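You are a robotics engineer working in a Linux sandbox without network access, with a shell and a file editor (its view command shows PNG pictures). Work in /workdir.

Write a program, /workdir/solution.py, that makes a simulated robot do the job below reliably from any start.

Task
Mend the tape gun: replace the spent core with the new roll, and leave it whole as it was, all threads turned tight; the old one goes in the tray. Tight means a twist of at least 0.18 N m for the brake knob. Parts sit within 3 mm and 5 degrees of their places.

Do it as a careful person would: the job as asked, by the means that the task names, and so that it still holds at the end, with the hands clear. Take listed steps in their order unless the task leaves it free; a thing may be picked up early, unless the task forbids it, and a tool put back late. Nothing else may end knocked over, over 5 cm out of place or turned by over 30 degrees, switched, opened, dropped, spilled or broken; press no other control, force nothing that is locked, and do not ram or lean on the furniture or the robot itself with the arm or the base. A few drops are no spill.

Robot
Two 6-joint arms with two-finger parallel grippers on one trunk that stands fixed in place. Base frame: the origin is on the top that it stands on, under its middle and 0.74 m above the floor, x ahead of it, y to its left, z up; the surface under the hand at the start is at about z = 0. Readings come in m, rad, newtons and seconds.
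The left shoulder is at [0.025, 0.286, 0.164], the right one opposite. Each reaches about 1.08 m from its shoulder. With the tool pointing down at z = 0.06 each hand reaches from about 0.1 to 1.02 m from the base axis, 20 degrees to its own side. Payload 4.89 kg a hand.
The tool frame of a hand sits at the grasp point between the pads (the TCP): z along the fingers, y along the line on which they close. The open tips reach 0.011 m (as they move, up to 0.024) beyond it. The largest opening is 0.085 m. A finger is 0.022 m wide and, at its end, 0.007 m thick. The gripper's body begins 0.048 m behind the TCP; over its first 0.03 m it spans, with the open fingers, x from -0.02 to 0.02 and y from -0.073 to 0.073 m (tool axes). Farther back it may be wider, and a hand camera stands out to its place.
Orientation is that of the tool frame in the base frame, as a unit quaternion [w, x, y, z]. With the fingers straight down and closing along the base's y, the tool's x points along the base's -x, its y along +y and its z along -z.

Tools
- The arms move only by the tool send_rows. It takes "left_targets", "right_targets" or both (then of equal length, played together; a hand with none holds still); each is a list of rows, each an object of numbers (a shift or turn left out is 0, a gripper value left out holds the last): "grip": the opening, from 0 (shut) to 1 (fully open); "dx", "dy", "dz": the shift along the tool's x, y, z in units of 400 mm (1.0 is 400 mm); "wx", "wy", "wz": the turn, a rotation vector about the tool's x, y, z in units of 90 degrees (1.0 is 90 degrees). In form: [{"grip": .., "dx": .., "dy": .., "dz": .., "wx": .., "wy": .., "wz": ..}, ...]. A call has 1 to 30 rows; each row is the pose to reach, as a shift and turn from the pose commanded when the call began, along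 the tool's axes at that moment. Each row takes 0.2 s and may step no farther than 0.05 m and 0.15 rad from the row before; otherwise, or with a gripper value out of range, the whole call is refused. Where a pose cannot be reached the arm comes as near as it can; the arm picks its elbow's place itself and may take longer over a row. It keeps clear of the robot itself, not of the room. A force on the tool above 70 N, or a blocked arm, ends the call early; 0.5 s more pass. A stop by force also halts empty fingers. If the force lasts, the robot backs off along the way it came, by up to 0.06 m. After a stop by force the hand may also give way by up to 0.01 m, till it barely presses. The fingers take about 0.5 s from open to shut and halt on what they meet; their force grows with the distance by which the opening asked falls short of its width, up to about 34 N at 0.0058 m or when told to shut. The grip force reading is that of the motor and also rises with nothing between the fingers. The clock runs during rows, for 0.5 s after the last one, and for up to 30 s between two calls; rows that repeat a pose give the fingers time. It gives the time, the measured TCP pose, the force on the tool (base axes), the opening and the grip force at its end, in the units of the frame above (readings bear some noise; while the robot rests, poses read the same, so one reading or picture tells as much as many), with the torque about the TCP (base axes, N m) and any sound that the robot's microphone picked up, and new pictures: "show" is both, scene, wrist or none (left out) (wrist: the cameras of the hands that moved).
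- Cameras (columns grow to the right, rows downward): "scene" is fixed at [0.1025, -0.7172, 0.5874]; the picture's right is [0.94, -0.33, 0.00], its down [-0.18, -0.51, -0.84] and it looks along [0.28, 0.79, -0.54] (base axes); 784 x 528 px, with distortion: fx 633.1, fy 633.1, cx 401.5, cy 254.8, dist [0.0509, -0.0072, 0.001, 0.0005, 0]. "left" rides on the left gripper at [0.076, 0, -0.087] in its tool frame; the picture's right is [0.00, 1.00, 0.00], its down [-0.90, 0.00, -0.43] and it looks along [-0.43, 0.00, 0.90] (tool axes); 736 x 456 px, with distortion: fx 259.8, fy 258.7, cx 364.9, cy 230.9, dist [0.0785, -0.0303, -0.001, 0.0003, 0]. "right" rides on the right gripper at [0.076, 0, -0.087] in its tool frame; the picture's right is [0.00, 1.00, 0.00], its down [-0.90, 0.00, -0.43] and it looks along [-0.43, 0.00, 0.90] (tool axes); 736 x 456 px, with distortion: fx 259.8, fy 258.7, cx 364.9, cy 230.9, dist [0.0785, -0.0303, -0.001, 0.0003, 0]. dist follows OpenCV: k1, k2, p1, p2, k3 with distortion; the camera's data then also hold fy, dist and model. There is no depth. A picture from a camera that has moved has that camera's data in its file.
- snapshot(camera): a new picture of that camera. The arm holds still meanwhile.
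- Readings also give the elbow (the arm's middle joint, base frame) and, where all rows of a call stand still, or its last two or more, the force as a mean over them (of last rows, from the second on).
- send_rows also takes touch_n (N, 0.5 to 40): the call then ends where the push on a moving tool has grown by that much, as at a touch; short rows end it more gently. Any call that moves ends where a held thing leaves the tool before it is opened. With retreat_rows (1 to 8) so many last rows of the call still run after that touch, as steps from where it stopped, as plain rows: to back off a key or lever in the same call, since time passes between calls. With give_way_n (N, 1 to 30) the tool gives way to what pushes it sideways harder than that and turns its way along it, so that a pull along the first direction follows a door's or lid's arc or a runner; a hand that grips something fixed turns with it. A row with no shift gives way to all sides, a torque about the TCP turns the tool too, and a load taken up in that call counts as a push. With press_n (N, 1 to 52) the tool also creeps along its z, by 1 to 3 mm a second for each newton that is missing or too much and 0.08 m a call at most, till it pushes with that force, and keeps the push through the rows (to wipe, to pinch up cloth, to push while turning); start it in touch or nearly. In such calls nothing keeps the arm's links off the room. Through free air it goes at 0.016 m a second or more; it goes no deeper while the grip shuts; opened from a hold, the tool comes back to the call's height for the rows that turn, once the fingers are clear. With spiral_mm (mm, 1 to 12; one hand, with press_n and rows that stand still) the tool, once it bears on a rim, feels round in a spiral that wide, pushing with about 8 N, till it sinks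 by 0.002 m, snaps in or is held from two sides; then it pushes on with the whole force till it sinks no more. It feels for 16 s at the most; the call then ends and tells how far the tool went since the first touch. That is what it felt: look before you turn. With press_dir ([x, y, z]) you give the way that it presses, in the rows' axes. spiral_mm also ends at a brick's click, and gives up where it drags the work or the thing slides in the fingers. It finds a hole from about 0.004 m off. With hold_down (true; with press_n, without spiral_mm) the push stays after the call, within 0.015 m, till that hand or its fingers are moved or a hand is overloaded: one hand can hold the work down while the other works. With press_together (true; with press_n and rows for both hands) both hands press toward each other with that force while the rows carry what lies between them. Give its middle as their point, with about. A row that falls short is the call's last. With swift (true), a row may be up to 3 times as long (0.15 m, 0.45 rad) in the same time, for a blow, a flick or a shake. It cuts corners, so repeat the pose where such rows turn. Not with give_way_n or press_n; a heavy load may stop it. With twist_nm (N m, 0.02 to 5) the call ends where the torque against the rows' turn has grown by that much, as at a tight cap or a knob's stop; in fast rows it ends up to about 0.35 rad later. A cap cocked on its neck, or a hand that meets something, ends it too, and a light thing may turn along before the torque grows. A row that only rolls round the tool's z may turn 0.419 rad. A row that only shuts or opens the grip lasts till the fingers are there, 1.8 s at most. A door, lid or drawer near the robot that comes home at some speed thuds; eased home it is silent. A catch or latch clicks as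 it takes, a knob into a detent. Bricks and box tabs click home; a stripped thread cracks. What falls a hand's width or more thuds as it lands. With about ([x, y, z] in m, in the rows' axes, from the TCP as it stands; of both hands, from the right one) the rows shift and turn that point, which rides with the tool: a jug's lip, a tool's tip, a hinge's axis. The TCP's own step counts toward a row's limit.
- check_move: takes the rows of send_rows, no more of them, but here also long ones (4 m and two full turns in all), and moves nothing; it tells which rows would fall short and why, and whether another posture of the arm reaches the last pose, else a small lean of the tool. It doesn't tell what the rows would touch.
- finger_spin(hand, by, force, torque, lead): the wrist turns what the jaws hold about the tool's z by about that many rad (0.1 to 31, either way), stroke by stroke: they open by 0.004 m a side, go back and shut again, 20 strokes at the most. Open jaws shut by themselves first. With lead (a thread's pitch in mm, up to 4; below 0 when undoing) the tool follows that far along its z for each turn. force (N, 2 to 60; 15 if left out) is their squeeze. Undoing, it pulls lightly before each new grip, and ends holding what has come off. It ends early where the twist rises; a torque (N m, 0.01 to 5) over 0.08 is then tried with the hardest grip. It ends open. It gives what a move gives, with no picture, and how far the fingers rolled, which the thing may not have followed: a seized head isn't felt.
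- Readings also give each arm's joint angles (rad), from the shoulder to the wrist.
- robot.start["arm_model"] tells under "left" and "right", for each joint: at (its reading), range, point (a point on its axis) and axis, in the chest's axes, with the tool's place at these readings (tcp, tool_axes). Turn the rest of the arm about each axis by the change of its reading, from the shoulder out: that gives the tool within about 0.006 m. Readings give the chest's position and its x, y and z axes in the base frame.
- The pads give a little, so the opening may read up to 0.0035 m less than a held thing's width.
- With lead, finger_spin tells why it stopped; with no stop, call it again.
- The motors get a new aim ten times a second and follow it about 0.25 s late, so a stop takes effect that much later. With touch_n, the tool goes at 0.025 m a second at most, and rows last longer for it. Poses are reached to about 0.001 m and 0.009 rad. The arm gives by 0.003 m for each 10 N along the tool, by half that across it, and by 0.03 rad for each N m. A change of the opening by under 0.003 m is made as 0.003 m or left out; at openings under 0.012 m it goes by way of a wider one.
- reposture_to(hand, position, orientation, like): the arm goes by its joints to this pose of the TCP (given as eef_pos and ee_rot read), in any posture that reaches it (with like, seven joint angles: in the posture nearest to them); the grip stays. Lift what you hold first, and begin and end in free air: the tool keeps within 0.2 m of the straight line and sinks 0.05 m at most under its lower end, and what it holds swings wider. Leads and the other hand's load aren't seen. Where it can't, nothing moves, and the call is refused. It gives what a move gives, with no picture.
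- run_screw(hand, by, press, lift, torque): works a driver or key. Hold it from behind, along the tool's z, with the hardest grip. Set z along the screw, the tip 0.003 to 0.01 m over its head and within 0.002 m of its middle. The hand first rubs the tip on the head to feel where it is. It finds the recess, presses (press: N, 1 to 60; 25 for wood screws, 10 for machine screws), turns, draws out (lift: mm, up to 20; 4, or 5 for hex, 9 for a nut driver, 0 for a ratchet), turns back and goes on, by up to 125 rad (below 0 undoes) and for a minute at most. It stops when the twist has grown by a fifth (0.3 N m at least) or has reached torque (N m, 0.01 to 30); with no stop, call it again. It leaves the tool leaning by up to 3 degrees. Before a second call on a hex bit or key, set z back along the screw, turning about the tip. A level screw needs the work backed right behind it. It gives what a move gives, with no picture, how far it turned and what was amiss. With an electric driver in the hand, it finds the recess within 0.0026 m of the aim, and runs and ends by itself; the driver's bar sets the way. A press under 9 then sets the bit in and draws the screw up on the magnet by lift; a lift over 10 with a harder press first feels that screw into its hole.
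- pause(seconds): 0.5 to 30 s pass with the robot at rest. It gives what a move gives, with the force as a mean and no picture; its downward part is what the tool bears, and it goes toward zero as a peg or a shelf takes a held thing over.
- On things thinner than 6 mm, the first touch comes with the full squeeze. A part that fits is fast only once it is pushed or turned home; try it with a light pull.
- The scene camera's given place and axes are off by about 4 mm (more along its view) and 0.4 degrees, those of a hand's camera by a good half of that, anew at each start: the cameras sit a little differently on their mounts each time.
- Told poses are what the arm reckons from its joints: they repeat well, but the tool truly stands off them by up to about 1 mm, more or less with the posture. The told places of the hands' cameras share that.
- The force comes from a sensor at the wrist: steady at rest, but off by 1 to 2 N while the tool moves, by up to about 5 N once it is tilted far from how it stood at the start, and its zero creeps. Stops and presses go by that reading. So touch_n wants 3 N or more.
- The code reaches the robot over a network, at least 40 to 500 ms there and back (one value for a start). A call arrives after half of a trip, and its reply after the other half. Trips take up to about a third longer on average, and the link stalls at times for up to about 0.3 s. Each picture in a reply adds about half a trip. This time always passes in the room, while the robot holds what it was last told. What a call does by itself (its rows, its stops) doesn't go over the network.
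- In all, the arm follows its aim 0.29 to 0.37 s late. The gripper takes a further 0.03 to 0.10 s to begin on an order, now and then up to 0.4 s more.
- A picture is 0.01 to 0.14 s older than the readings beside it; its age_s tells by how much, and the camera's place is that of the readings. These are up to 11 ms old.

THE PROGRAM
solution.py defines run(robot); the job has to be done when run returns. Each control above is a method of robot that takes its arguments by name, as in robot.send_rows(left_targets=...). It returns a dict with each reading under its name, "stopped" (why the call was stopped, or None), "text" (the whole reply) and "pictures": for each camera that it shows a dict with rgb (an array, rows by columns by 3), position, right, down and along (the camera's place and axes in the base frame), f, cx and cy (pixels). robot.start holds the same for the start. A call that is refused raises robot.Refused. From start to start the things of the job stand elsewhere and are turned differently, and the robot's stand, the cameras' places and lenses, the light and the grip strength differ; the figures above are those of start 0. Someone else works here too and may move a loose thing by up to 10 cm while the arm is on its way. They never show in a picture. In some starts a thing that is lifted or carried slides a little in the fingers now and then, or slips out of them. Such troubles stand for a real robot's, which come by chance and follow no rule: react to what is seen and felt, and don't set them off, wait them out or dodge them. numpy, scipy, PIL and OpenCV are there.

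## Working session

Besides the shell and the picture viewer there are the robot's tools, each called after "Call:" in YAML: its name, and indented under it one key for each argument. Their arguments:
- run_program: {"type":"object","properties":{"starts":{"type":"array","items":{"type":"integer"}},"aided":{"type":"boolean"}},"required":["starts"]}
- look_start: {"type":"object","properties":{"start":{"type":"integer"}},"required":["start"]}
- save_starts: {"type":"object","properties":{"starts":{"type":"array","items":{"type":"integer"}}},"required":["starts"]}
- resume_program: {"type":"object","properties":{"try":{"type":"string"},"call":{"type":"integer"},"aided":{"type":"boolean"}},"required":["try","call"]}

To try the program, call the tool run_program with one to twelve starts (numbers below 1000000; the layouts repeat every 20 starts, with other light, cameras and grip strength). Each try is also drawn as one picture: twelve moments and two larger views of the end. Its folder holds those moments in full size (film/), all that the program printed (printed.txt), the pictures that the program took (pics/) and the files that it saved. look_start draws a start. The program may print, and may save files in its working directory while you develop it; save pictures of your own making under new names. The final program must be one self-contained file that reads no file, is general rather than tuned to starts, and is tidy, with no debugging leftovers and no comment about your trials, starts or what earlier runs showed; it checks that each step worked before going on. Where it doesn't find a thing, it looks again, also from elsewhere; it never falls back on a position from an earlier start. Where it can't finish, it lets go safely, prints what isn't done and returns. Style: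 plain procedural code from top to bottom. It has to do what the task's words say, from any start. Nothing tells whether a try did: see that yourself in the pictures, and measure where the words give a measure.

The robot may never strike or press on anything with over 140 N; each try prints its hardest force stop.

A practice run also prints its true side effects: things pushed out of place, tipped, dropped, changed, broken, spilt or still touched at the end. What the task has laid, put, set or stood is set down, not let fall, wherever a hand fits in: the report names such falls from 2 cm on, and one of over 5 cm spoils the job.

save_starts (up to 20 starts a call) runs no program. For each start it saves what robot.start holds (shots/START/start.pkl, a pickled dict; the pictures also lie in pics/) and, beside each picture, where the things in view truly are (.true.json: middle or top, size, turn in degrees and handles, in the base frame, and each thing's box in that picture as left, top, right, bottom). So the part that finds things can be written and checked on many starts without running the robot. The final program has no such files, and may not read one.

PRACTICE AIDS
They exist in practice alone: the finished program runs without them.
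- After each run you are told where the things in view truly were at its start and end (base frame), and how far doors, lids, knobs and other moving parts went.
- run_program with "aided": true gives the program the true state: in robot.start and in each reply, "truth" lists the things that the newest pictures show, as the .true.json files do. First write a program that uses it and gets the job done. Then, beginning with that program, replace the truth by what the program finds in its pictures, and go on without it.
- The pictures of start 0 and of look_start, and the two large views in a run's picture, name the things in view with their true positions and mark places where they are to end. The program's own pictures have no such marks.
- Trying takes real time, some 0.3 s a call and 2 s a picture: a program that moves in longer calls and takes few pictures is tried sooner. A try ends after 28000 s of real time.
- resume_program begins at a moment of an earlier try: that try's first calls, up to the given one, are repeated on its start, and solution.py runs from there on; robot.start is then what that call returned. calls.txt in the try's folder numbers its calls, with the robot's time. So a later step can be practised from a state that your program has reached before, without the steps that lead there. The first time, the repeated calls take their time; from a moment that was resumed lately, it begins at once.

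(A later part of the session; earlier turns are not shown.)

```bash
cd /workdir; wc -l dev/final.py; cat dev/final.py | sed -n 1,420p
```

```text
1020 dev/final.py
"""Reloads the tape gun: knob and disc off, spent core into the tray, new roll on, disc and knob back.

The right hand does the work and all the looking; the left holds the gun while the knob is turned.
Things are found by matching models of their edges to pictures of the right hand's camera.
Lengths are in metres, angles in degrees. A pose is a pair (middle, rotation matrix).
"""
import cv2
import numpy as np
from scipy.spatial.transform import Rotation as Rot

UP = np.array([0., 0., 1.])
LEVEL = np.eye(3)
DOWN = np.diag([-1., 1., -1.])
BOARD = 0.009
CRUISE = 0.135
PITCH = 0.00125
SLANT = 60
TIGHT = (0.38, 0.28)
TRIES = 7
SEEN = 0.5

# seat: height of the middle when mounted. wall, depth: the grasp point, out from the axis and up from the middle.
# aslant: the tool's x and z of the middle when the hand takes the part at SLANT to its axis.
PARTS = {
    'knob': dict(radius=0.015, half=0.009, seat=0.087, wall=0., depth=0.019, aslant=(-0.0054, 0.0192),
                 width=0.0293, opening=0.55),
    'disc': dict(radius=0.047, half=0.0075, seat=0.0708, wall=0., depth=0.0215, aslant=(-0.0089, 0.0212),
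                 width=0.0256, opening=0.55),
    'core': dict(radius=0.0425, half=0.024, seat=0.0395, wall=0.0403, depth=0.034, aslant=(-0.0225, 0.0238),
                 width=0.0054, opening=0.25),
    'roll': dict(radius=0.058, half=0.024, seat=0.0395, wall=0.048, depth=0.03, aslant=(-0.0205, 0.0226),
                 width=0.0207, opening=0.4),
}

# Which of the three shifts and three turns of a pose are unknown.
SLIDES = np.array([1, 1, 0, 0, 0, 0])
SLIDES_AND_TURNS = np.array([1, 1, 0, 0, 0, 1])
TUMBLES = np.array([1, 1, 1, 1, 1, 0])

reading, aim, poses, held = {}, {}, {}, {}
mount = np.zeros(6)


class Mishap(Exception):
    """A step did not work, but can be tried again."""


# ---------------------------------------------------------------- edge models

def ring(radius, height, end=1, wall=0, at=(0, 0)):
    """Points of a circular edge: place, direction, and the normals of the two faces that it is seen from."""
    turn = np.linspace(0, 2 * np.pi, int(np.clip(2000 * radius, 12, 72)), endpoint=False)
    out = np.stack([np.cos(turn), np.sin(turn), 0 * turn], 1)
    return np.hstack([out * radius + [*at, height], np.cross(UP, out), 0 * out + end * UP, out * wall])


def line(start, end, gap=0.003):
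    """Points of a straight edge that is seen from above."""
    length = np.linalg.norm(np.subtract(end, start))
    points = np.linspace(start, end, int(length / gap) + 3)[1:-1]
    return np.hstack([points, np.tile([*np.subtract(end, start) / length, *UP, 0, 0, 0], (len(points), 1))])


def outline(height, corners, gap=0.003):
    return np.vstack([line((*a, height), (*b, height), gap) for a, b in zip(corners, corners[1:] + corners[:1])])


def box(x0, x1, y0, y1):
    return [(x0, y0), (x1, y0), (x1, y1), (x0, y1)]


def spun(angle):
    return Rot.from_euler('z', angle, degrees=True).as_matrix()


def heading(turn):
    return np.degrees(np.arctan2(turn[1, 0], turn[0, 0]))


def tilt(turn):
    return np.degrees(np.arccos(np.clip(turn[2, 2], -1, 1)))


# The gun's origin is the foot of its spindle; x points to the roller and y to the handle.
RIBS = [[tuple(spun(angle)[:2, :2] @ corner) for corner in box(0.013, 0.032, -0.003, 0.003)] for angle in (90, 210, 330)]
BRACKET = [(0.080, 0.017), (0.080, 0.031), (0.086, 0.068), (0.097, 0.0765), (0.110, 0.067), (0.120, 0.021)]
HANDLE = [(-0.003, 0.085), (0.034, 0.09), (-0.008, 0.205), (-0.044, 0.195)]
HANDLE_GRIP = np.array([-0.0149, 0.165, 0.04])
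FRAME = [ring(0.0048, 0.0695, at=(0.0985, 0.0642)), ring(0.0036, 0.0695, at=(0.0853, 0.023)), outline(0.0685, BRACKET),
         outline(0.041, [(-0.0065, 0.126), (0.008, 0.1265), (-0.013, 0.193), (-0.0295, 0.187)])]
HUB = [ring(0.013, 0.062), ring(0.003, 0.0915), *[outline(0.059, rib) for rib in RIBS]]
EDGES = {name: np.vstack(edges) for name, edges in {
    'knob': [ring(0.015, 0.009, 1, 1), ring(0.004, 0.009), ring(0.015, -0.004, -1, 1), ring(0.009, -0.009, -1),
             ring(0.004, -0.009, -1)],
    'disc': [ring(0.047, -0.0045), ring(0.047, -0.0075, -1, 1), ring(0.013, 0.0075, 1, 1), ring(0.0042, 0.0075),
             ring(0.0042, -0.0075, -1)],
    'core': [ring(radius, 0.024 * end, end, wall) for end in (1, -1) for radius, wall in ((0.0425, 1), (0.038, 0))],
    'roll': [ring(radius, 0.024 * end, end, wall) for end in (1, -1)
             for radius, wall in ((0.058, 1), (0.0425, 0), (0.038, 0))],
    'tray': [outline(0.039, box(-0.075, 0.075, -0.07, 0.07), 0.006)],
    'leaflet': [line((0, -0.21, BOARD), (0, 0.21, BOARD), 0.008),
                *[line((0, y, BOARD), (0.19, y, 0.274), 0.008) for y in (-0.21, 0.21)]],
    'top': [ring(0.015, 0.096), ring(0.004, 0.096), ring(0.047, 0.0663)],
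    'gun with knob': [*FRAME, ring(0.015, 0.096), ring(0.004, 0.096), ring(0.047, 0.0663)],
    'gun with disc': [*FRAME, ring(0.013, 0.0783), ring(0.003, 0.0915), ring(0.047, 0.0663)],
    'gun with core': [*FRAME, *HUB, ring(0.038, 0.0635), ring(0.0425, 0.0635)],
    'gun bare': [*FRAME, *HUB, ring(0.045, 0.0155)],
}.items()}
LOOKS = {'gun': ['gun with knob', 'gun with disc', 'gun with core', 'gun bare'], 'tray': ['tray']}


# ---------------------------------------------------------------- pictures

def gripper_boxes(width):
    """The extents, in the tool's axes, of boxes that stand for the fingers, their knuckles and the gripper's body."""
    inner = width / 2
    tip = np.sqrt(0.057 ** 2 - (inner - 0.005) ** 2) - 0.0325
    spans = np.array([[(-0.011, 0.011), (inner, inner + 0.008), (tip - 0.04, tip)],
                      [(-0.018, 0.018), (inner, inner + 0.016), (-0.07, tip - 0.033)],
                      [(-0.018, 0.018), (inner, inner + 0.03), (-0.07, tip - 0.044)],
                      [(-0.02, 0.02), (0, 0.05), (-0.07, -0.048)]])
    return [*spans, *spans * [[1], [-1], [1]]]


def filled(spans, gap=1.):
    """Points that fill a box; with a wide gap, its corners."""
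    ticks = [np.linspace(low, high, int(abs(high - low) / gap) + 2) for low, high in spans]
    return np.stack(np.meshgrid(*ticks), -1).reshape(-1, 3)


def camera(view, error=None):
    """The camera's place and axes, corrected for how it sits on its mount."""
    error = mount if error is None else error
    return view['eye'] + error[:3] @ view['axes'], Rot.from_rotvec(error[3:]).as_matrix() @ view['axes']


def project(view, points, error=None):
    eye, axes = camera(view, error)
    seen = (points - eye) @ axes.T
    return seen[..., :2] / np.maximum(seen[..., 2:], 1e-3) * view['focal'] + view['centre']


def prepare(picture, tcp, tool, width):
    """Straightens a picture and works out where its edges are and which way they run."""
    view = dict(eye=np.array(picture['position']), axes=np.array([picture[k] for k in ('right', 'down', 'along')]),
                focal=np.array([picture['f'], picture.get('fy', picture['f'])]),
                centre=np.array([picture['cx'], picture['cy']]))
    lens = np.array([[view['focal'][0], 0, picture['cx']], [0, view['focal'][1], picture['cy']], [0, 0, 1]])
    rows, columns = picture['rgb'].shape[:2]
    u, v = cv2.initUndistortRectifyMap(lens, np.array(picture.get('dist', [0.] * 5)), None, lens, (columns, rows), cv2.CV_32F)
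    rgb = cv2.GaussianBlur(picture['rgb'].astype(np.float32), (0, 0), 0.8)
    view['log'] = np.log(cv2.remap(rgb, u, v, cv2.INTER_LINEAR, borderMode=cv2.BORDER_REPLICATE) + 30)
    clear = ((u > 0) & (v > 0) & (u < columns - 1) & (v < rows - 1)).astype(np.uint8)
    for spans in gripper_boxes(width):
        cv2.fillConvexPoly(clear, cv2.convexHull(project(view, tcp + filled(spans) @ tool.T).astype(np.int32)), 0)
    view['clear'] = cv2.erode(clear, np.ones((7, 7)), borderValue=0).astype(np.float32)
    gx, gy = (cv2.Sobel(view['log'], -1, dx, 1 - dx) / 8 * view['clear'][..., None] for dx in (1, 0))
    power = (gx * gx + gy * gy).sum(2)
    view['gx'], view['gy'] = gx, gy
    view['floor'] = 3 * max(np.sqrt(np.median(power[view['clear'] > 0])), 0.003)
    grain = np.dstack([(gy * gy - gx * gx).sum(2), -2 * (gx * gy).sum(2)]) / (power + view['floor'] ** 2)[..., None]
    ways = np.arange(8) * np.pi / 4
    view['runs'] = (grain @ np.array([np.cos(ways), np.sin(ways)])).astype(np.float32)
    return view


def facing(edges, eyes):
    """Which edge points are turned towards each of the eyes, given in the thing's own axes."""
    least = 0.1 * np.linalg.norm(eyes, axis=1)[:, None]
    end, wall = (eyes @ normal.T - (edges[:, :3] * normal).sum(1) > least for normal in (edges[:, 6:9], edges[:, 9:]))
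    return end | wall


def rate(views, edges, middles, turns, slack=0.):
    """For each pose, the share of the edges that the pictures show, give or take the slack."""
    shown, visible, expected = np.zeros((3, len(middles)))
    points, ways = edges[:, :3].T.astype(np.float32), edges[:, 3:6].T.astype(np.float32)
    for view in views:
        eye, axes = camera(view)
        runs, clear = view['runs'], view['clear']
        size = 2 * int(slack * view['focal'][0] / (eye[2] - 0.04)) + 1
        if size > 1:
            runs = cv2.dilate(cv2.blur(runs, (3, 3)), np.ones((size, size))) * clear[..., None]
        for first in range(0, len(middles), 1000):
            some = slice(first, first + 1000)
            turn = (axes @ turns[some]).astype(np.float32)
            seen = turn @ points + ((middles[some] - eye) @ axes.T).astype(np.float32)[..., None]
            way = turn @ ways
            flat = seen[:, :2] / np.maximum(seen[:, 2:], 1e-3)
            slope = np.arctan2(way[:, 1] - flat[:, 1] * way[:, 2], way[:, 0] - flat[:, 0] * way[:, 2])
            u, v = (np.clip(flat[:, i] * view['focal'][i] + view['centre'][i] + 0.5, 0, clear.shape[1 - i] - 1).astype(int)
                    for i in (0, 1))
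            faces = facing(edges, np.einsum('ni,nij->nj', eye - middles[some], turns[some]))
            shown[some] += (runs[v, u, np.rint(slope * 8 / np.pi).astype(int) % 8] * faces).sum(1)
            visible[some] += (clear[v, u] * faces).sum(1)
            expected[some] += faces.sum(1)
    return shown / np.maximum(visible, 0.6 * expected + 1)


def match(view, edges, middle, turn, reach):
    """Pairs each edge point with the likeliest edge within so many pixels across it."""
    edges = edges[facing(edges, ((camera(view)[0] - middle) @ turn)[None])[0]]
    places = middle + edges[:, :3] @ turn.T
    pixels = project(view, places)
    along = project(view, places + 1e-3 * edges[:, 3:6] @ turn.T) - pixels
    across = along[:, ::-1] * [-1, 1] / (np.linalg.norm(along, axis=1)[:, None] + 1e-9)
    offsets = np.arange(-reach - 0.5, reach + 0.51, 0.25)
    tried = (pixels[:, None] + offsets[:, None] * across[:, None]).astype(np.float32)
    if not len(edges):
        return edges[:, :3], pixels, across, np.zeros(0)
    gx, gy = (cv2.remap(view[name], tried, None, cv2.INTER_LINEAR) for name in ('gx', 'gy'))
    nx, ny = across.T[..., None, None]
    strength = cv2.GaussianBlur(np.linalg.norm(gx * nx + gy * ny, axis=2), (5, 1), 1.)
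    good = np.linalg.norm(gy * nx - gx * ny, axis=2) < 0.6 * strength
    good[:, 1:-1] &= (strength[:, 1:-1] >= strength[:, :-2]) & (strength[:, 1:-1] > strength[:, 2:])
    good[:, [0, -1]] = False
    strength *= good
    best = np.arange(len(edges)), (strength / (strength + view['floor']) * np.exp(-0.5 * (offsets / reach) ** 2)).argmax(1)
    return edges[:, :3], tried[best], across, strength[best] ** 2 / (strength[best] ** 2 + view['floor'] ** 2)


def changed(middle, turn, change):
    """A pose shifted and turned along its own axes."""
    return middle + turn @ change[:3], turn @ Rot.from_rotvec(change[3:6]).as_matrix()


def solve(views, matches, middle, turn, change, spread, pixels):
    """The change of pose, and with twelve numbers of the camera's mount too, that fits the matches best."""
    def misfit(trial):
        place, axes = changed(middle, turn, trial)
        error = trial[6:] if len(trial) > 6 else None
        return np.concatenate([((project(view, place + points @ axes.T, error) - found) * across).sum(1)
                               for view, (points, found, across, _) in zip(views, matches)])

    trust = np.concatenate([pairs[3] for pairs in matches])
    stiffness = (spread + 1e-6) ** -2
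    for scale in np.array([3, 1.5, 1, 1]) * pixels:
        miss = misfit(change)
        slopes = np.stack([(misfit(change + 1e-5 * unit) - miss) / 1e-5 for unit in np.eye(len(change))])
        weighted = slopes * trust / (1 + (miss / scale) ** 2) ** 2
        change = change - np.linalg.solve(weighted @ slopes.T + np.diag(stiffness), weighted @ miss + stiffness * change)
    return change


def fit(views, edges, middle, turn, unknown):
    """Refines a pose that is right to a few pixels. Returns it with the share of edges shown."""
    change = np.zeros(6)
    for reach in (3, 2, 1.5):
        matches = [match(view, edges, *changed(middle, turn, change), reach) for view in views]
        change = solve(views, matches, middle, turn, change, unknown * np.repeat([0.005, 0.1], 3), reach / 2)
    middle, turn = changed(middle, turn, change)
    return middle, turn, rate(views, edges, middle[None], turn[None])[0]


def amber(views, middles):
    """For each place, how well the pictures show the knob's colour there."""
    total, count = np.zeros((2, len(middles)))
    for view in views:
        red, green, blue = np.moveaxis(view['log'] - np.median(view['log'][view['clear'] > 0], 0), 2, 0)
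        shade = cv2.GaussianBlur(np.clip(np.minimum(12 * (red - green), 5 * (green - blue)) - 0.5, 0, 1), (0, 0), 4)
        u, v = np.clip(project(view, middles) + 0.5, 0, np.subtract(shade.shape[::-1], 1)).astype(int).T
        total += (shade * view['clear'])[v, u]
        count += view['clear'][v, u]
    return total / np.maximum(count, 0.6 * len(views))


def best_apart(middles, scores, cell, each, count):
    """The best poses, but only so many from each cell of space."""
    order = np.argsort(-scores)[:100 * count]
    cells = np.floor(middles[order] / cell) @ [1, 1e3, 1e6]
    grouped = np.argsort(cells, kind='stable')
    rank = np.arange(len(order)) - np.searchsorted(cells[grouped], cells[grouped])
    return order[np.sort(grouped[rank < each])][:count]


def lattice(middle, reach, step, turns, axes=LEVEL):
    """All poses with one of the turns and a middle within reach along the axes."""
    ticks = [np.arange(-int(extent / step), int(extent / step) + 1) * step for extent in reach]
    grid = np.stack(np.meshgrid(*ticks), -1).reshape(-1, 3) @ axes.T
    return np.repeat(middle + grid, len(turns), 0), np.tile(turns, (len(grid), 1, 1))


def search(views, edges, middles, turns, unknown, step):
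    """Closes in on the best of many poses that lie a step apart. Returns the best few, fitted."""
    random = np.random.default_rng(0)
    size = np.linalg.norm(edges[:, :2], axis=1).mean()
    while step > 0.0016:
        scores = rate(views, edges[::int(1 + 250 * step * min(1, len(edges) / 200))], middles, turns, 0.6 * step)
        keep = np.repeat(best_apart(middles, scores, 0.02, 40, max(40, len(middles) // 100)), 5 * np.count_nonzero(unknown))
        change = random.uniform(-0.7, 0.7, (len(keep), 6)) * unknown * np.repeat([step, step / size], 3)
        middles = middles[keep] + np.einsum('nij,nj->ni', turns[keep], change[:, :3])
        turns = turns[keep] @ Rot.from_rotvec(change[:, 3:]).as_matrix()
        step *= 0.6
    best = best_apart(middles, rate(views, edges, middles, turns), 0.01, 2, 8)
    return sorted((fit(views, edges, middles[i], turns[i], unknown) for i in best), key=lambda found: -found[2])


def near(views, edges, middle, turn, unknown=SLIDES, reach=0.01):
    """Finds a thing that is within reach, sideways, of where it is thought to be."""
    middles, turns = lattice(middle, (reach, reach, 0), 0.001, [turn], turn)
    return fit(views, edges, middles[rate(views, edges, middles, turns).argmax()], turn, unknown)


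def calibrate(views, middle):
    """Works out how the camera sits on its mount, from pictures of the knob and disc from all sides."""
    mount[:] = 0
    single = [near([view], EDGES['top'], middle, LEVEL, np.array([1, 1, 0.6, 0.1, 0.1, 0]), 0.014) for view in views]
    matches = [match(view, EDGES['top'], *found[:2], 1.5) for view, found in zip(views, single)]
    middle = np.mean([found[0] for found in single], 0) * [1, 1, 0]
    change, spread = np.zeros(12), np.r_[0.01 * SLIDES, np.repeat([0.002, 0.0015], 3)]
    for pixels in (6, 1.5, 0.75, 0.75):
        if pixels < 1:
            matches = [match(view, EDGES['top'], middle + change[:3], LEVEL, 1.5) for view in views]
        change = solve(views, matches, middle, LEVEL, change, spread, pixels)
        mount[:] = change[6:]
    return fit(views, EDGES['top'], middle + change[:3], LEVEL, SLIDES)


# ---------------------------------------------------------------- the hands

def orientation(angles):
    """The tool's axes for a yaw and a lean (about x and y) away from straight down."""
    return Rot.from_rotvec(np.radians([*angles[1:], 0])).as_matrix() @ spun(angles[0]) @ DOWN


def lean_to(axis):
    """The lean that tips the vertical over into an axis."""
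    side = np.arctan2(axis[0], -axis[1])
    return np.degrees(np.arctan2(np.hypot(*axis[:2]), axis[2])) * np.array([np.cos(side), np.sin(side)])


def pitched(yaw, pitch):
    return np.array([yaw, *spun(yaw)[:2, 1] * pitch])


def tool_pose(hand='right'):
    w, x, y, z = reading[hand + '_ee_rot']
    return np.array(reading[hand + '_eef_pos'], float), Rot.from_quat([x, y, z, w]).as_matrix()


def angles_of(tool, middle=35):
    """The yaw, within half a turn of a middle value, and the lean that give the tool's axes."""
    lean = lean_to(-tool[:, 2])
    yaw = heading(DOWN @ orientation([0, *lean]).T @ tool @ DOWN)
    return np.array([yaw + 360 * round((middle - yaw) / 360), *lean])


def measured(hand='right'):
    """The hand's place and angles. The joints tell which way round the wrist is wound."""
    place, tool = tool_pose(hand)
    joints = reading[hand + '_joint angles']
    return np.r_[place, angles_of(tool, np.degrees(joints[0] - joints[6]) * (1 if hand == 'right' else -1))]


def rows_between(start, goal, shares):
    """The rows for so many shares of the way from one pose of a hand to another."""
    axes, way, rows = orientation(start[3:]), goal - start, []
    for share in shares:
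        turn = Rot.from_matrix(axes.T @ orientation(start[3:] + share * way[3:])).as_rotvec()
        shift_and_turn = np.r_[share * way[:3] @ axes / 0.4, turn / (np.pi / 2)]
        rows.append(dict(zip(('dx', 'dy', 'dz', 'wx', 'wy', 'wz'), shift_and_turn.tolist())))
    return rows


def move(robot, place=None, angles=None, hand='right', grip=None, hold=0, step=0.035, **options):
    """Moves a hand in a straight line. Returns whether a touch or twist that was asked for stopped it."""
    start, goal = aim[hand], aim[hand].copy()
    goal[:3] = start[:3] if place is None else place
    goal[3:] = start[3:] if angles is None else angles
    way = goal - start
    only_rolls = np.linalg.norm(way[:3]) < 0.0015 and not way[4:].any()
    count = int(max(np.linalg.norm(way[:3]) / step, np.linalg.norm(way[3:]) / (20 if only_rolls else 7.5))) + 1
    if count + hold > 30:
        return (move(robot, *np.split(start + way / 2, 2), hand, grip, 0, step, **options)
                or move(robot, *np.split(goal, 2), hand, grip, hold, step, **options))
    rows = rows_between(start, goal, np.minimum(np.arange(1, count + hold + 1) / count, 1))
    rows = rows if grip is None else [dict(row, grip=grip) for row in rows]
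    reading.update(robot.send_rows(**{hand + '_targets': rows}, **options))
    miss = measured(hand) - goal
    short = 'press_n' not in options and (np.linalg.norm(miss[:3]) > 0.008 or np.linalg.norm(miss[3:]) > 5)
    aim[hand] = measured(hand) if reading['stopped'] or short or 'press_n' in options else goal
    if held:
        part, (tcp, tool) = held['part'], tool_pose()
        poses[part] = tcp + tool @ held['middle'], tool @ held['turn']
        if 'left the tool' in str(reading['stopped']) or reading['right_grip_width'] < 0.002:
            held.clear()
            raise Mishap(f'the {part} slipped out of the fingers')
    if (reading['stopped'] and not options) or (short and not reading['stopped']):
        raise Mishap(f'the {hand} hand did not get through')
    return bool(reading['stopped'])


def rise(robot, by, **options):
    return move(robot, aim['right'][:3] + by * UP, **options)


def align(robot, place, angles):
    """Moves through free air and takes out what error is left."""
    move(robot, place, angles, hold=1)
    miss = measured() - aim['right']
    if np.linalg.norm(miss[:3]) > 0.0006 or np.linalg.norm(miss[3:]) > 0.5:
        aim['right'] = measured()
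        move(robot, place, angles, hold=1)


def look(robot):
    reading.update(robot.snapshot(camera='right'))
    return prepare(reading['pictures']['right'], *tool_pose(), reading['right_grip_width'])


# ---------------------------------------------------------------- room to move

def cells(points):
    """Columns and rows of the height map, which has 2 mm cells."""
    return np.clip((points[..., :2] + [0, 0.7]) / 0.002, 0, [449, 699]).astype(np.int32)


def relief(without=None):
    """A height map of all that has been found, save for one part."""
    blocks = {
```

```bash
cd /workdir; sed -n 420,760p dev/final.py
```

```text
    blocks = {
        'gun': [(0.016, box(-0.025, 0.11, 0, 0.09)), (0.016, ring(0.045, 0)[:, :2]), (0.062, ring(0.013, 0)[:, :2]),
                (0.0915, ring(0.004, 0)[:, :2]), (0.067, box(-0.01, 0.1, 0.076, 0.092)),
                (0.071, box(0.078, 0.121, -0.01, 0.08)), (0.042, HANDLE), *[(0.059, np.multiply(rib, 1.1)) for rib in RIBS]],
        'tray': [(0.039, box(*sorted((x, 0.96 * x)), -0.07, 0.07)) for x in (-0.075, 0.075)]
                + [(0.039, box(-0.075, 0.075, *sorted((y, 0.96 * y)))) for y in (-0.07, 0.07)],
        'obstacle': [(0.06, ring(0.06, 0)[:, :2])],
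        'leaflet': [(BOARD + 1.4 * (x + 0.005), box(x, 0.195, -0.21, 0.21)) for x in np.arange(0, 0.19, 0.005)],
    }
    ground = np.full((700, 450), BOARD, np.float32)
    for name, (middle, turn) in poses.items():
        if name in blocks:
            shapes = [(height, middle[:2] + corners @ turn[:2, :2].T) for height, corners in blocks[name]]
        else:
            points = middle + EDGES[name][:, :3] @ turn.T
            shapes = [] if name == without else [(points[:, 2].max(), points)]
        for height, points in shapes:
            ground = np.maximum(ground, cv2.fillConvexPoly(0 * ground, cv2.convexHull(cells(points)), float(height)))
    return cv2.dilate(ground, np.ones((3, 3)))


def hand_points(width):
    """Points, in the tool's axes, that fill the gripper, its camera and the wrist."""
    behind = [((-0.04, 0.04), (-0.04, 0.04), (-0.16, -0.075)), ((0.04, 0.1), (-0.03, 0.03), (-0.12, -0.072)),
              ((-0.05, 0.05), (-0.05, 0.05), (-0.2, -0.17))]
    return np.vstack([filled(spans, 0.006) for spans in gripper_boxes(width)] + [filled(spans, 0.012) for spans in behind])


def sunk(ground, points, place, angles):
    """How deep points that ride with the tool would be in the height map."""
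    points = place + points @ orientation(angles).T
    column, row = cells(points).T
    return ground[row, column] - points[:, 2]


def roomiest(robot, part, choices, wanted):
    """Of choices that begin with the tool's place and angles and a cost, the best that the arm reaches.

    Best is what leaves the open hand room, leans least and is nearest to the wanted yaw."""
    ground, hand = relief(part), hand_points(0.085 * PARTS[part]['opening'])

    def cost(choice):
        place, angles, own = choice[:3]
        return (own + np.maximum(sunk(ground, hand, place, angles) + 0.002, 0).sum()
                + 1e-3 * np.hypot(*angles[1:]) + 1e-4 * abs(angles[0] - wanted))

    for choice in sorted((c for c in choices if -95 < c[1][0] < 165 and np.hypot(*c[1][1:]) < SLANT + 5), key=cost):
        rows = rows_between(aim['right'], np.r_[choice[0], choice[1]], np.arange(1, 9) / 8)
        if 'right hand would fall short' not in robot.check_move(right_targets=rows):
            return choice
    raise Mishap(f'the hand finds no way to hold the {part}')


def travel(robot, place, angles, grip=None):
    """Goes up, across and down to a place, just clear of what lies between."""
    start, goal = aim['right'], np.r_[place, angles]
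    points = hand_points(reading['right_grip_width'] if grip is None else 0.085 * grip)
    if held:
        spec = PARTS[held['part']]
        body = filled([(-spec['radius'], spec['radius'])] * 2 + [(-spec['half'], spec['half'])], 0.005)
        points = np.vstack([points, held['middle'] + body[np.hypot(*body.T[:2]) <= spec['radius']] @ held['turn'].T])
    ground = relief(held.get('part'))
    height = 0.012 + max(sunk(ground, points, between[:3] * [1, 1, 0], between[3:]).max()
                         for between in np.linspace(start, goal, 40))
    height = height if held else max(height, CRUISE)
    if start[2] < height - 0.002:
        move(robot, [*start[:2], height], step=0.015 if held else 0.035)
    move(robot, [*place[:2], max(height, place[2])], angles, grip=grip, hold=1)
    if place[2] < height:
        move(robot, place, hold=1)


def held_aslant():
    return tilt(DOWN @ held['turn']) > SLANT / 2


def free_spot():
    """A clear place for the held part: near the spindle, out of the left hand's way and off the other parts' paths."""
    part, (hub, turn) = held['part'], poses['gun']
    radius, margin = PARTS[part]['radius'], 0.11 if held_aslant() else 0.045
    spots = lattice([*hub[:2], BOARD], (0.171, 0.3, 0), 0.005, [LEVEL])[0]
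    room = cv2.distanceTransform((relief(part) < BOARD + 0.002).astype(np.uint8), cv2.DIST_L2, 5) * 0.002
    column, row = cells(spots).T
    ways = (spots - hub)[:, :2]
    cost = np.linalg.norm(ways, axis=1) + 400 * np.maximum(margin + radius - room[row, column], 0) ** 2
    cost += 3 * np.maximum(0.19 - np.linalg.norm((spots - hub - turn @ HANDLE_GRIP)[:, :2], axis=1), 0)
    cost += 3 * np.maximum(ways @ turn[:2, 0], 0)
    for other in set(PARTS) & set(poses) - {part}:
        there = np.broadcast_to((poses[other][0] - hub)[:2], ways.shape)
        if np.linalg.norm(there[0]) > 0.02:
            for point, path in ((there, ways), (ways, there)):
                share = np.clip((point * path).sum(1) / ((path * path).sum(1) + 1e-9), 0, 1)[:, None]
                cost += np.maximum(radius + PARTS[other]['radius'] - np.linalg.norm(point - share * path, axis=1), 0)
    return spots[cost.argmin()]


# ---------------------------------------------------------------- finding things

def overview(robot, places, height):
    """Pictures from high up, with the camera looking nearly straight down."""
    views = []
    for place in places:
        travel(robot, [*place, height], pitched(0, 20), grip=1)
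        views.append(look(robot))
    return views


def look_round(robot, middle, yaws):
    """Close pictures of a place, with the camera on different sides of it."""
    views = []
    for yaw in sorted(yaws, key=lambda yaw: yaw * (1 if aim['right'][3] < np.mean(yaws) else -1)):
        travel(robot, [*middle[:2], max(CRUISE, middle[2] + 0.04)], [yaw, 0, 0], grip=None if views else 0.8)
        views.append(look(robot))
    return views


def spot_on_board(views, name, edges, height, headings):
    """Searches pictures from high up for a thing that stands on the board. Returns whether it is there."""
    turns = [spun(angle) for angle in headings]
    unknown, step = (SLIDES_AND_TURNS, 0.012) if len(turns) > 1 else (SLIDES, 0.006)
    *pose, shown = search(views, edges, *lattice([0.42, 0, height], (0.28, 0.56, 0), step, turns), unknown, step)[0]
    if shown > SEEN:
        poses[name] = tuple(pose)
    return shown > SEEN


def survey(robot):
    """Finds the gun, the new roll, the tray and the leaflet, and calibrates the camera on the gun."""
    wanted = [('gun', EDGES['gun with knob'], 0, range(0, 360, 8)), ('tray', EDGES['tray'], 0, range(0, 180, 10)),
              ('roll', EDGES['roll'], BOARD + PARTS['roll']['half'], [0])]
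    for places in ([(0.43, -0.18), (0.43, 0.12)], [(0.46, 0.25), (0.36, 0), (0.46, -0.3)], [(0.5, -0.1), (0.36, -0.25), (0.36, 0.15)]):
        views = overview(robot, places, 0.35)
        wanted = [thing for thing in wanted if not spot_on_board(views, *thing)]
        if not wanted:
            break
    else:
        raise Mishap(f'the {wanted[0][0]} was not found')
    hub, turn = poses['gun']
    close = look_round(robot, hub, (-90, 0, 90, 170))
    hub, _, shown = calibrate(close, hub)
    if shown < SEEN:
        mount[:] = 0
        raise Mishap('the knob and disc were not made out from close by')
    poses['gun'] = near(close, EDGES['gun with knob'], hub, turn, SLIDES_AND_TURNS, 0.002)[:2]
    for part in ('knob', 'disc', 'core'):
        poses[part] = seat(part), LEVEL
    beyond = lattice(hub + [0.18, 0, 0], (0.12, 0.25, 0), 0.012, [spun(angle) for angle in range(-30, 31, 4)])
    *pose, shown = search(views + close, EDGES['leaflet'], *beyond, SLIDES_AND_TURNS, 0.012)[0]
    if shown > SEEN / 2:
        poses['leaflet'] = tuple(pose)


def stands_at(views, name, place, swing):
    """Measures the gun or the tray in close pictures. Returns whether it stands about at a place."""
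    turns = [poses[name][1] @ spun(angle) for angle in range(-swing, swing + 1, 2)]
    tried = lattice([*place[:2], 0], (0.02, 0.02, 0), 0.004, turns)
    *pose, shown = max((search(views, EDGES[model], *tried, SLIDES_AND_TURNS, 0.004)[0] for model in LOOKS[name]),
                       key=lambda found: found[2])
    if shown > 0.9 * SEEN:
        for part in [part for part in PARTS if name == 'gun' and on_spindle(part)]:
            poses[part] = poses[part][0] + pose[0] - poses[name][0], poses[part][1]
        poses[name] = tuple(pose)
    return shown > 0.9 * SEEN


def find_stand(robot, name):
    """Measures where the gun or the tray stands now. Returns the close pictures."""
    for places in ([(0.43, -0.15), (0.43, 0.15)], [(0.46, 0.25), (0.36, 0), (0.46, -0.3)], None):
        views = look_round(robot, poses[name][0], (0, 80))
        if stands_at(views, name, poses[name][0], 12):
            return views
        if places:
            views = overview(robot, places, 0.35)
            any(spot_on_board(views, name, EDGES[model], 0, range(0, 360, 8)) for model in LOOKS[name])
    raise Mishap(f'the {name} was not found')


def seat(part):
    return poses['gun'][0] + PARTS[part]['seat'] * UP


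def measure(views, part, middle, turn):
    """Fits the pose of a part that is about where it is thought to be, whichever way up."""
    tried = [(middle, turn)]
    if part == 'knob':
        tried.append((middle + 0.005 * turn[:, 2], turn @ DOWN))
    middle, turn, shown = max((fit(views, EDGES[part], *near(views, EDGES[part], *pose, reach=0.012)[:2], TUMBLES)
                               for pose in tried), key=lambda found: found[2])
    return middle, turn @ DOWN if PARTS[part]['wall'] and turn[2, 2] < 0 else turn, shown


def confirm(robot, part, middle, turn, views=None):
    """Looks closely at a part, and at the gun if that may carry it. Returns whether the part is there."""
    views = views or look_round(robot, middle, (0, 80))
    middle, turn, shown = measure(views, part, middle, turn)
    if shown < SEEN or (part == 'knob' and amber(views, middle[None])[0] < 0.25):
        return False
    if -0.0015 < middle[2] - seat(part)[2] < 0.012 and tilt(turn) < 12:
        stands_at(views, 'gun', middle, 12 if np.linalg.norm((middle - seat(part))[:2]) < 0.004 else 40)
    height = seat(part)[2] if np.linalg.norm((middle - seat(part))[:2]) < 0.004 else BOARD + PARTS[part]['half']
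    if abs(middle[2] - height) < 0.0025 and tilt(turn) < (8 if part == 'knob' else 2.5):
        middle, turn, _ = fit(views, EDGES[part], np.array([*middle[:2], height]), LEVEL, SLIDES)
    poses[part] = middle, turn
    return True


def candidates(views, part, centre):
    """The likeliest poses, any way up, of a part that rests on something within reach of a centre."""
    spec = PARTS[part]
    step = 0.004 if part == 'knob' else 0.01
    middles = lattice([*centre[:2], 0.06], (0.14, 0.14, 0.053), step, [LEVEL])[0]
    if 'leaflet' in poses:
        x, y, z = ((middles - poses['leaflet'][0]) @ poses['leaflet'][1]).T
        middles = middles[(np.abs(y) > 0.21) | (z > BOARD + 1.4 * x + 0.018)]
    ground = relief(part)
    if part == 'knob':
        column, row = cells(middles).T
        colour = amber(views, middles) * (middles[:, 2] > ground[row, column] - 0.008)
        middles = middles[best_apart(middles, colour, 0.02, 20, np.clip((colour > 0.7 * colour.max()).sum(), 20, 200))]
    heights = np.linspace(1, 0 if spec['wall'] else -1, 150 if spec['wall'] else 300)
    leans = np.degrees(np.arccos(heights) * [np.cos(2.4 * np.arange(len(heights))), np.sin(2.4 * np.arange(len(heights)))])
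    turns = np.tile([orientation([0, *lean]) @ DOWN for lean in leans.T], (len(middles), 1, 1))
    middles = np.repeat(middles, len(heights), 0)
    column, row = cells(middles).T
    lowest = middles[:, 2] - np.abs(turns[:, 2, 2]) * spec['half'] - np.hypot(*turns[:, 2, :2].T) * spec['radius']
    support = cv2.dilate(ground, np.ones((int(1000 * spec['radius']) + 11,) * 2))[row, column]
    rests = (lowest > -step) & (lowest < support + step)
    likeliest = []
    for middle, turn, shown in search(views, EDGES[part], middles[rests], turns[rests], TUMBLES, step) if rests.any() else []:
        if shown > 0.7 * SEEN and all(np.linalg.norm(middle - other) > 0.01 for other, _ in likeliest):
            likeliest.append((middle, turn))
    return likeliest[:3]


def hunt(robot, part, centre):
    """Searches a piece of the board for a part. Returns whether it is there."""
    places = [centre[:2] + shift for shift in ((-0.1, 0), (-0.02, -0.09), (0.03, 0), (-0.02, 0.09))]
    views = overview(robot, np.clip(places, (0.25, -0.5), (0.5, 0.4)), 0.22)
    return any(confirm(robot, part, *pose) for pose in candidates(views, part, centre))


def find(robot, part, views=None):
    """Measures where a part is now: first where it should be, then round about, then all over the board."""
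    centres = [poses[part][0], *[poses['gun'][0] + [x, y, 0] for y in (0, -0.22, 0.22, -0.4) for x in (-0.14, 0.02)]]
    if not (confirm(robot, part, *poses[part], views) or any(hunt(robot, part, centre) for centre in centres)):
        raise Mishap(f'the {part} was not found')


def on_spindle(part):
    middle, turn = poses[part]
    return np.linalg.norm((middle - seat(part))[:2]) < 0.004 and tilt(turn) < 12


def seated(part):
    middle, turn = poses[part]
    return on_spindle(part) and abs(middle[2] - seat(part)[2]) < 0.0025 and tilt(turn) < 4


def laid_out(part):
    """Whether a part stands upright on the board, clear of the gun's hub."""
    middle, turn = poses[part]
    return (tilt(turn) < 4 and middle[2] < BOARD + PARTS[part]['half'] + 0.003
            and np.linalg.norm((middle - seat(part))[:2]) > PARTS[part]['radius'] + 0.065)


# ---------------------------------------------------------------- picking and placing

def wanted_yaw():
    """The yaw at which one finger goes between two ribs of the hub, on the side away from the handle."""
    return (heading(poses['gun'][1]) + 95) % 360 - 95


def shut(robot, part):
    move(robot, grip=0)
    if abs(reading['right_grip_width'] - PARTS[part]['width']) > 0.0035:
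        raise Mishap(f'the fingers did not get hold of the {part}')


def let_go(robot):
    held.clear()
    move(robot, grip=float(np.clip((reading['right_grip_width'] + 0.012) / 0.085, 0, 1)))
    aim['right'] = measured()


def grasps(part):
    """The ways to hold a part: the tool's place and angles, a cost, and the part's pose in the tool's axes.

    The knob and the disc are taken by the middle, the core and the roll by the wall. The hand comes along
    the axis, or aslant where the part has fallen over, so that the wrist can give it a quarter turn."""
    spec = PARTS[part]
    middle, turn = poses[part]
    ways = [(0, 1, 0.)]
    if tilt(turn) > 30:
        ways += [(SLANT, 1, 0.06)] + [(SLANT, -1, 0.06 if spec['wall'] else 0.2)] * (part != 'disc')
    for slant, end, cost in ways:
        upright = orientation([0, *lean_to(end * turn[:, 2])]) @ DOWN
        x, z = spec['aslant'] if slant else (0, spec['depth'])
        for side in (1, -1) if spec['wall'] and not laid_out(part) else (1,):
            for yaw in wanted_yaw() + np.arange(0, 360, 10):
                tool, offset = upright @ orientation(pitched(yaw, slant)), np.array([x, side * spec['wall'], z])
                yield middle - tool @ offset, angles_of(tool), cost, offset, tool.T @ (upright if spec['wall'] else turn)


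def pick(robot, part):
    """Grasps a part, after a last look at it from just above."""
    middle, turn = poses[part]
    place, angles, _, offset, turned = roomiest(robot, part, grasps(part), wanted_yaw())
    inward = orientation(angles)[:, 2]
    travel(robot, place - 0.035 * inward, angles, grip=PARTS[part]['opening'])
    now, _, shown = near([look(robot)], EDGES[part], middle, turn, reach=0.006)
    if shown < 0.8 * SEEN:
        raise Mishap(f'the {part} is no longer where it was')
    if tilt(turn) < 30:
        place = place + (now - middle) * (0.5 if np.linalg.norm(now - middle) < 0.002 else 1)
    align(robot, place - 0.035 * inward, angles)
    move(robot, place, touch_n=5)
    short = (place - tool_pose()[0]) @ inward
    if short > 0.006:
        raise Mishap(f'the fingers met something on the way to the {part}')
    shut(robot, part)
    held.update(part=part, middle=offset + [0, 0, short], turn=turned)


def has_slid(robot):
    """Looks at how the held part sits in the fingers now."""
    part, (place, tool) = held['part'], tool_pose()
    middle, turn = place + tool @ held['middle'], tool @ DOWN
    turns = [turn @ Rot.from_euler('y', angle, degrees=True).as_matrix() for angle in range(-30, 31, 3)]
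    now, turned, shown = search([look(robot)], EDGES[part], *lattice(middle, (0.014, 0, 0.014), 0.002, turns, turn),
                                np.array([1, 0.3, 1, 0, 1, 0]), 0.002)[0]
    shift = (now - middle) @ tool
    most_shift, most_turn = (0.01, 12) if part == 'knob' else (0.0035, 3.5)
    slid = abs(shift @ [0.8, 0, 0.6]) > 0.0022 or np.linalg.norm(shift) > most_shift or tilt(turn.T @ turned) > most_turn
    if slid and shown > SEEN:
        held.update(middle=(now - place) @ tool, turn=tool.T @ turned)
    return slid


def bring(robot, foot, above, wanted):
    """Carries the held part to so far above a place for its foot. Returns the tool's pose for that place.
```

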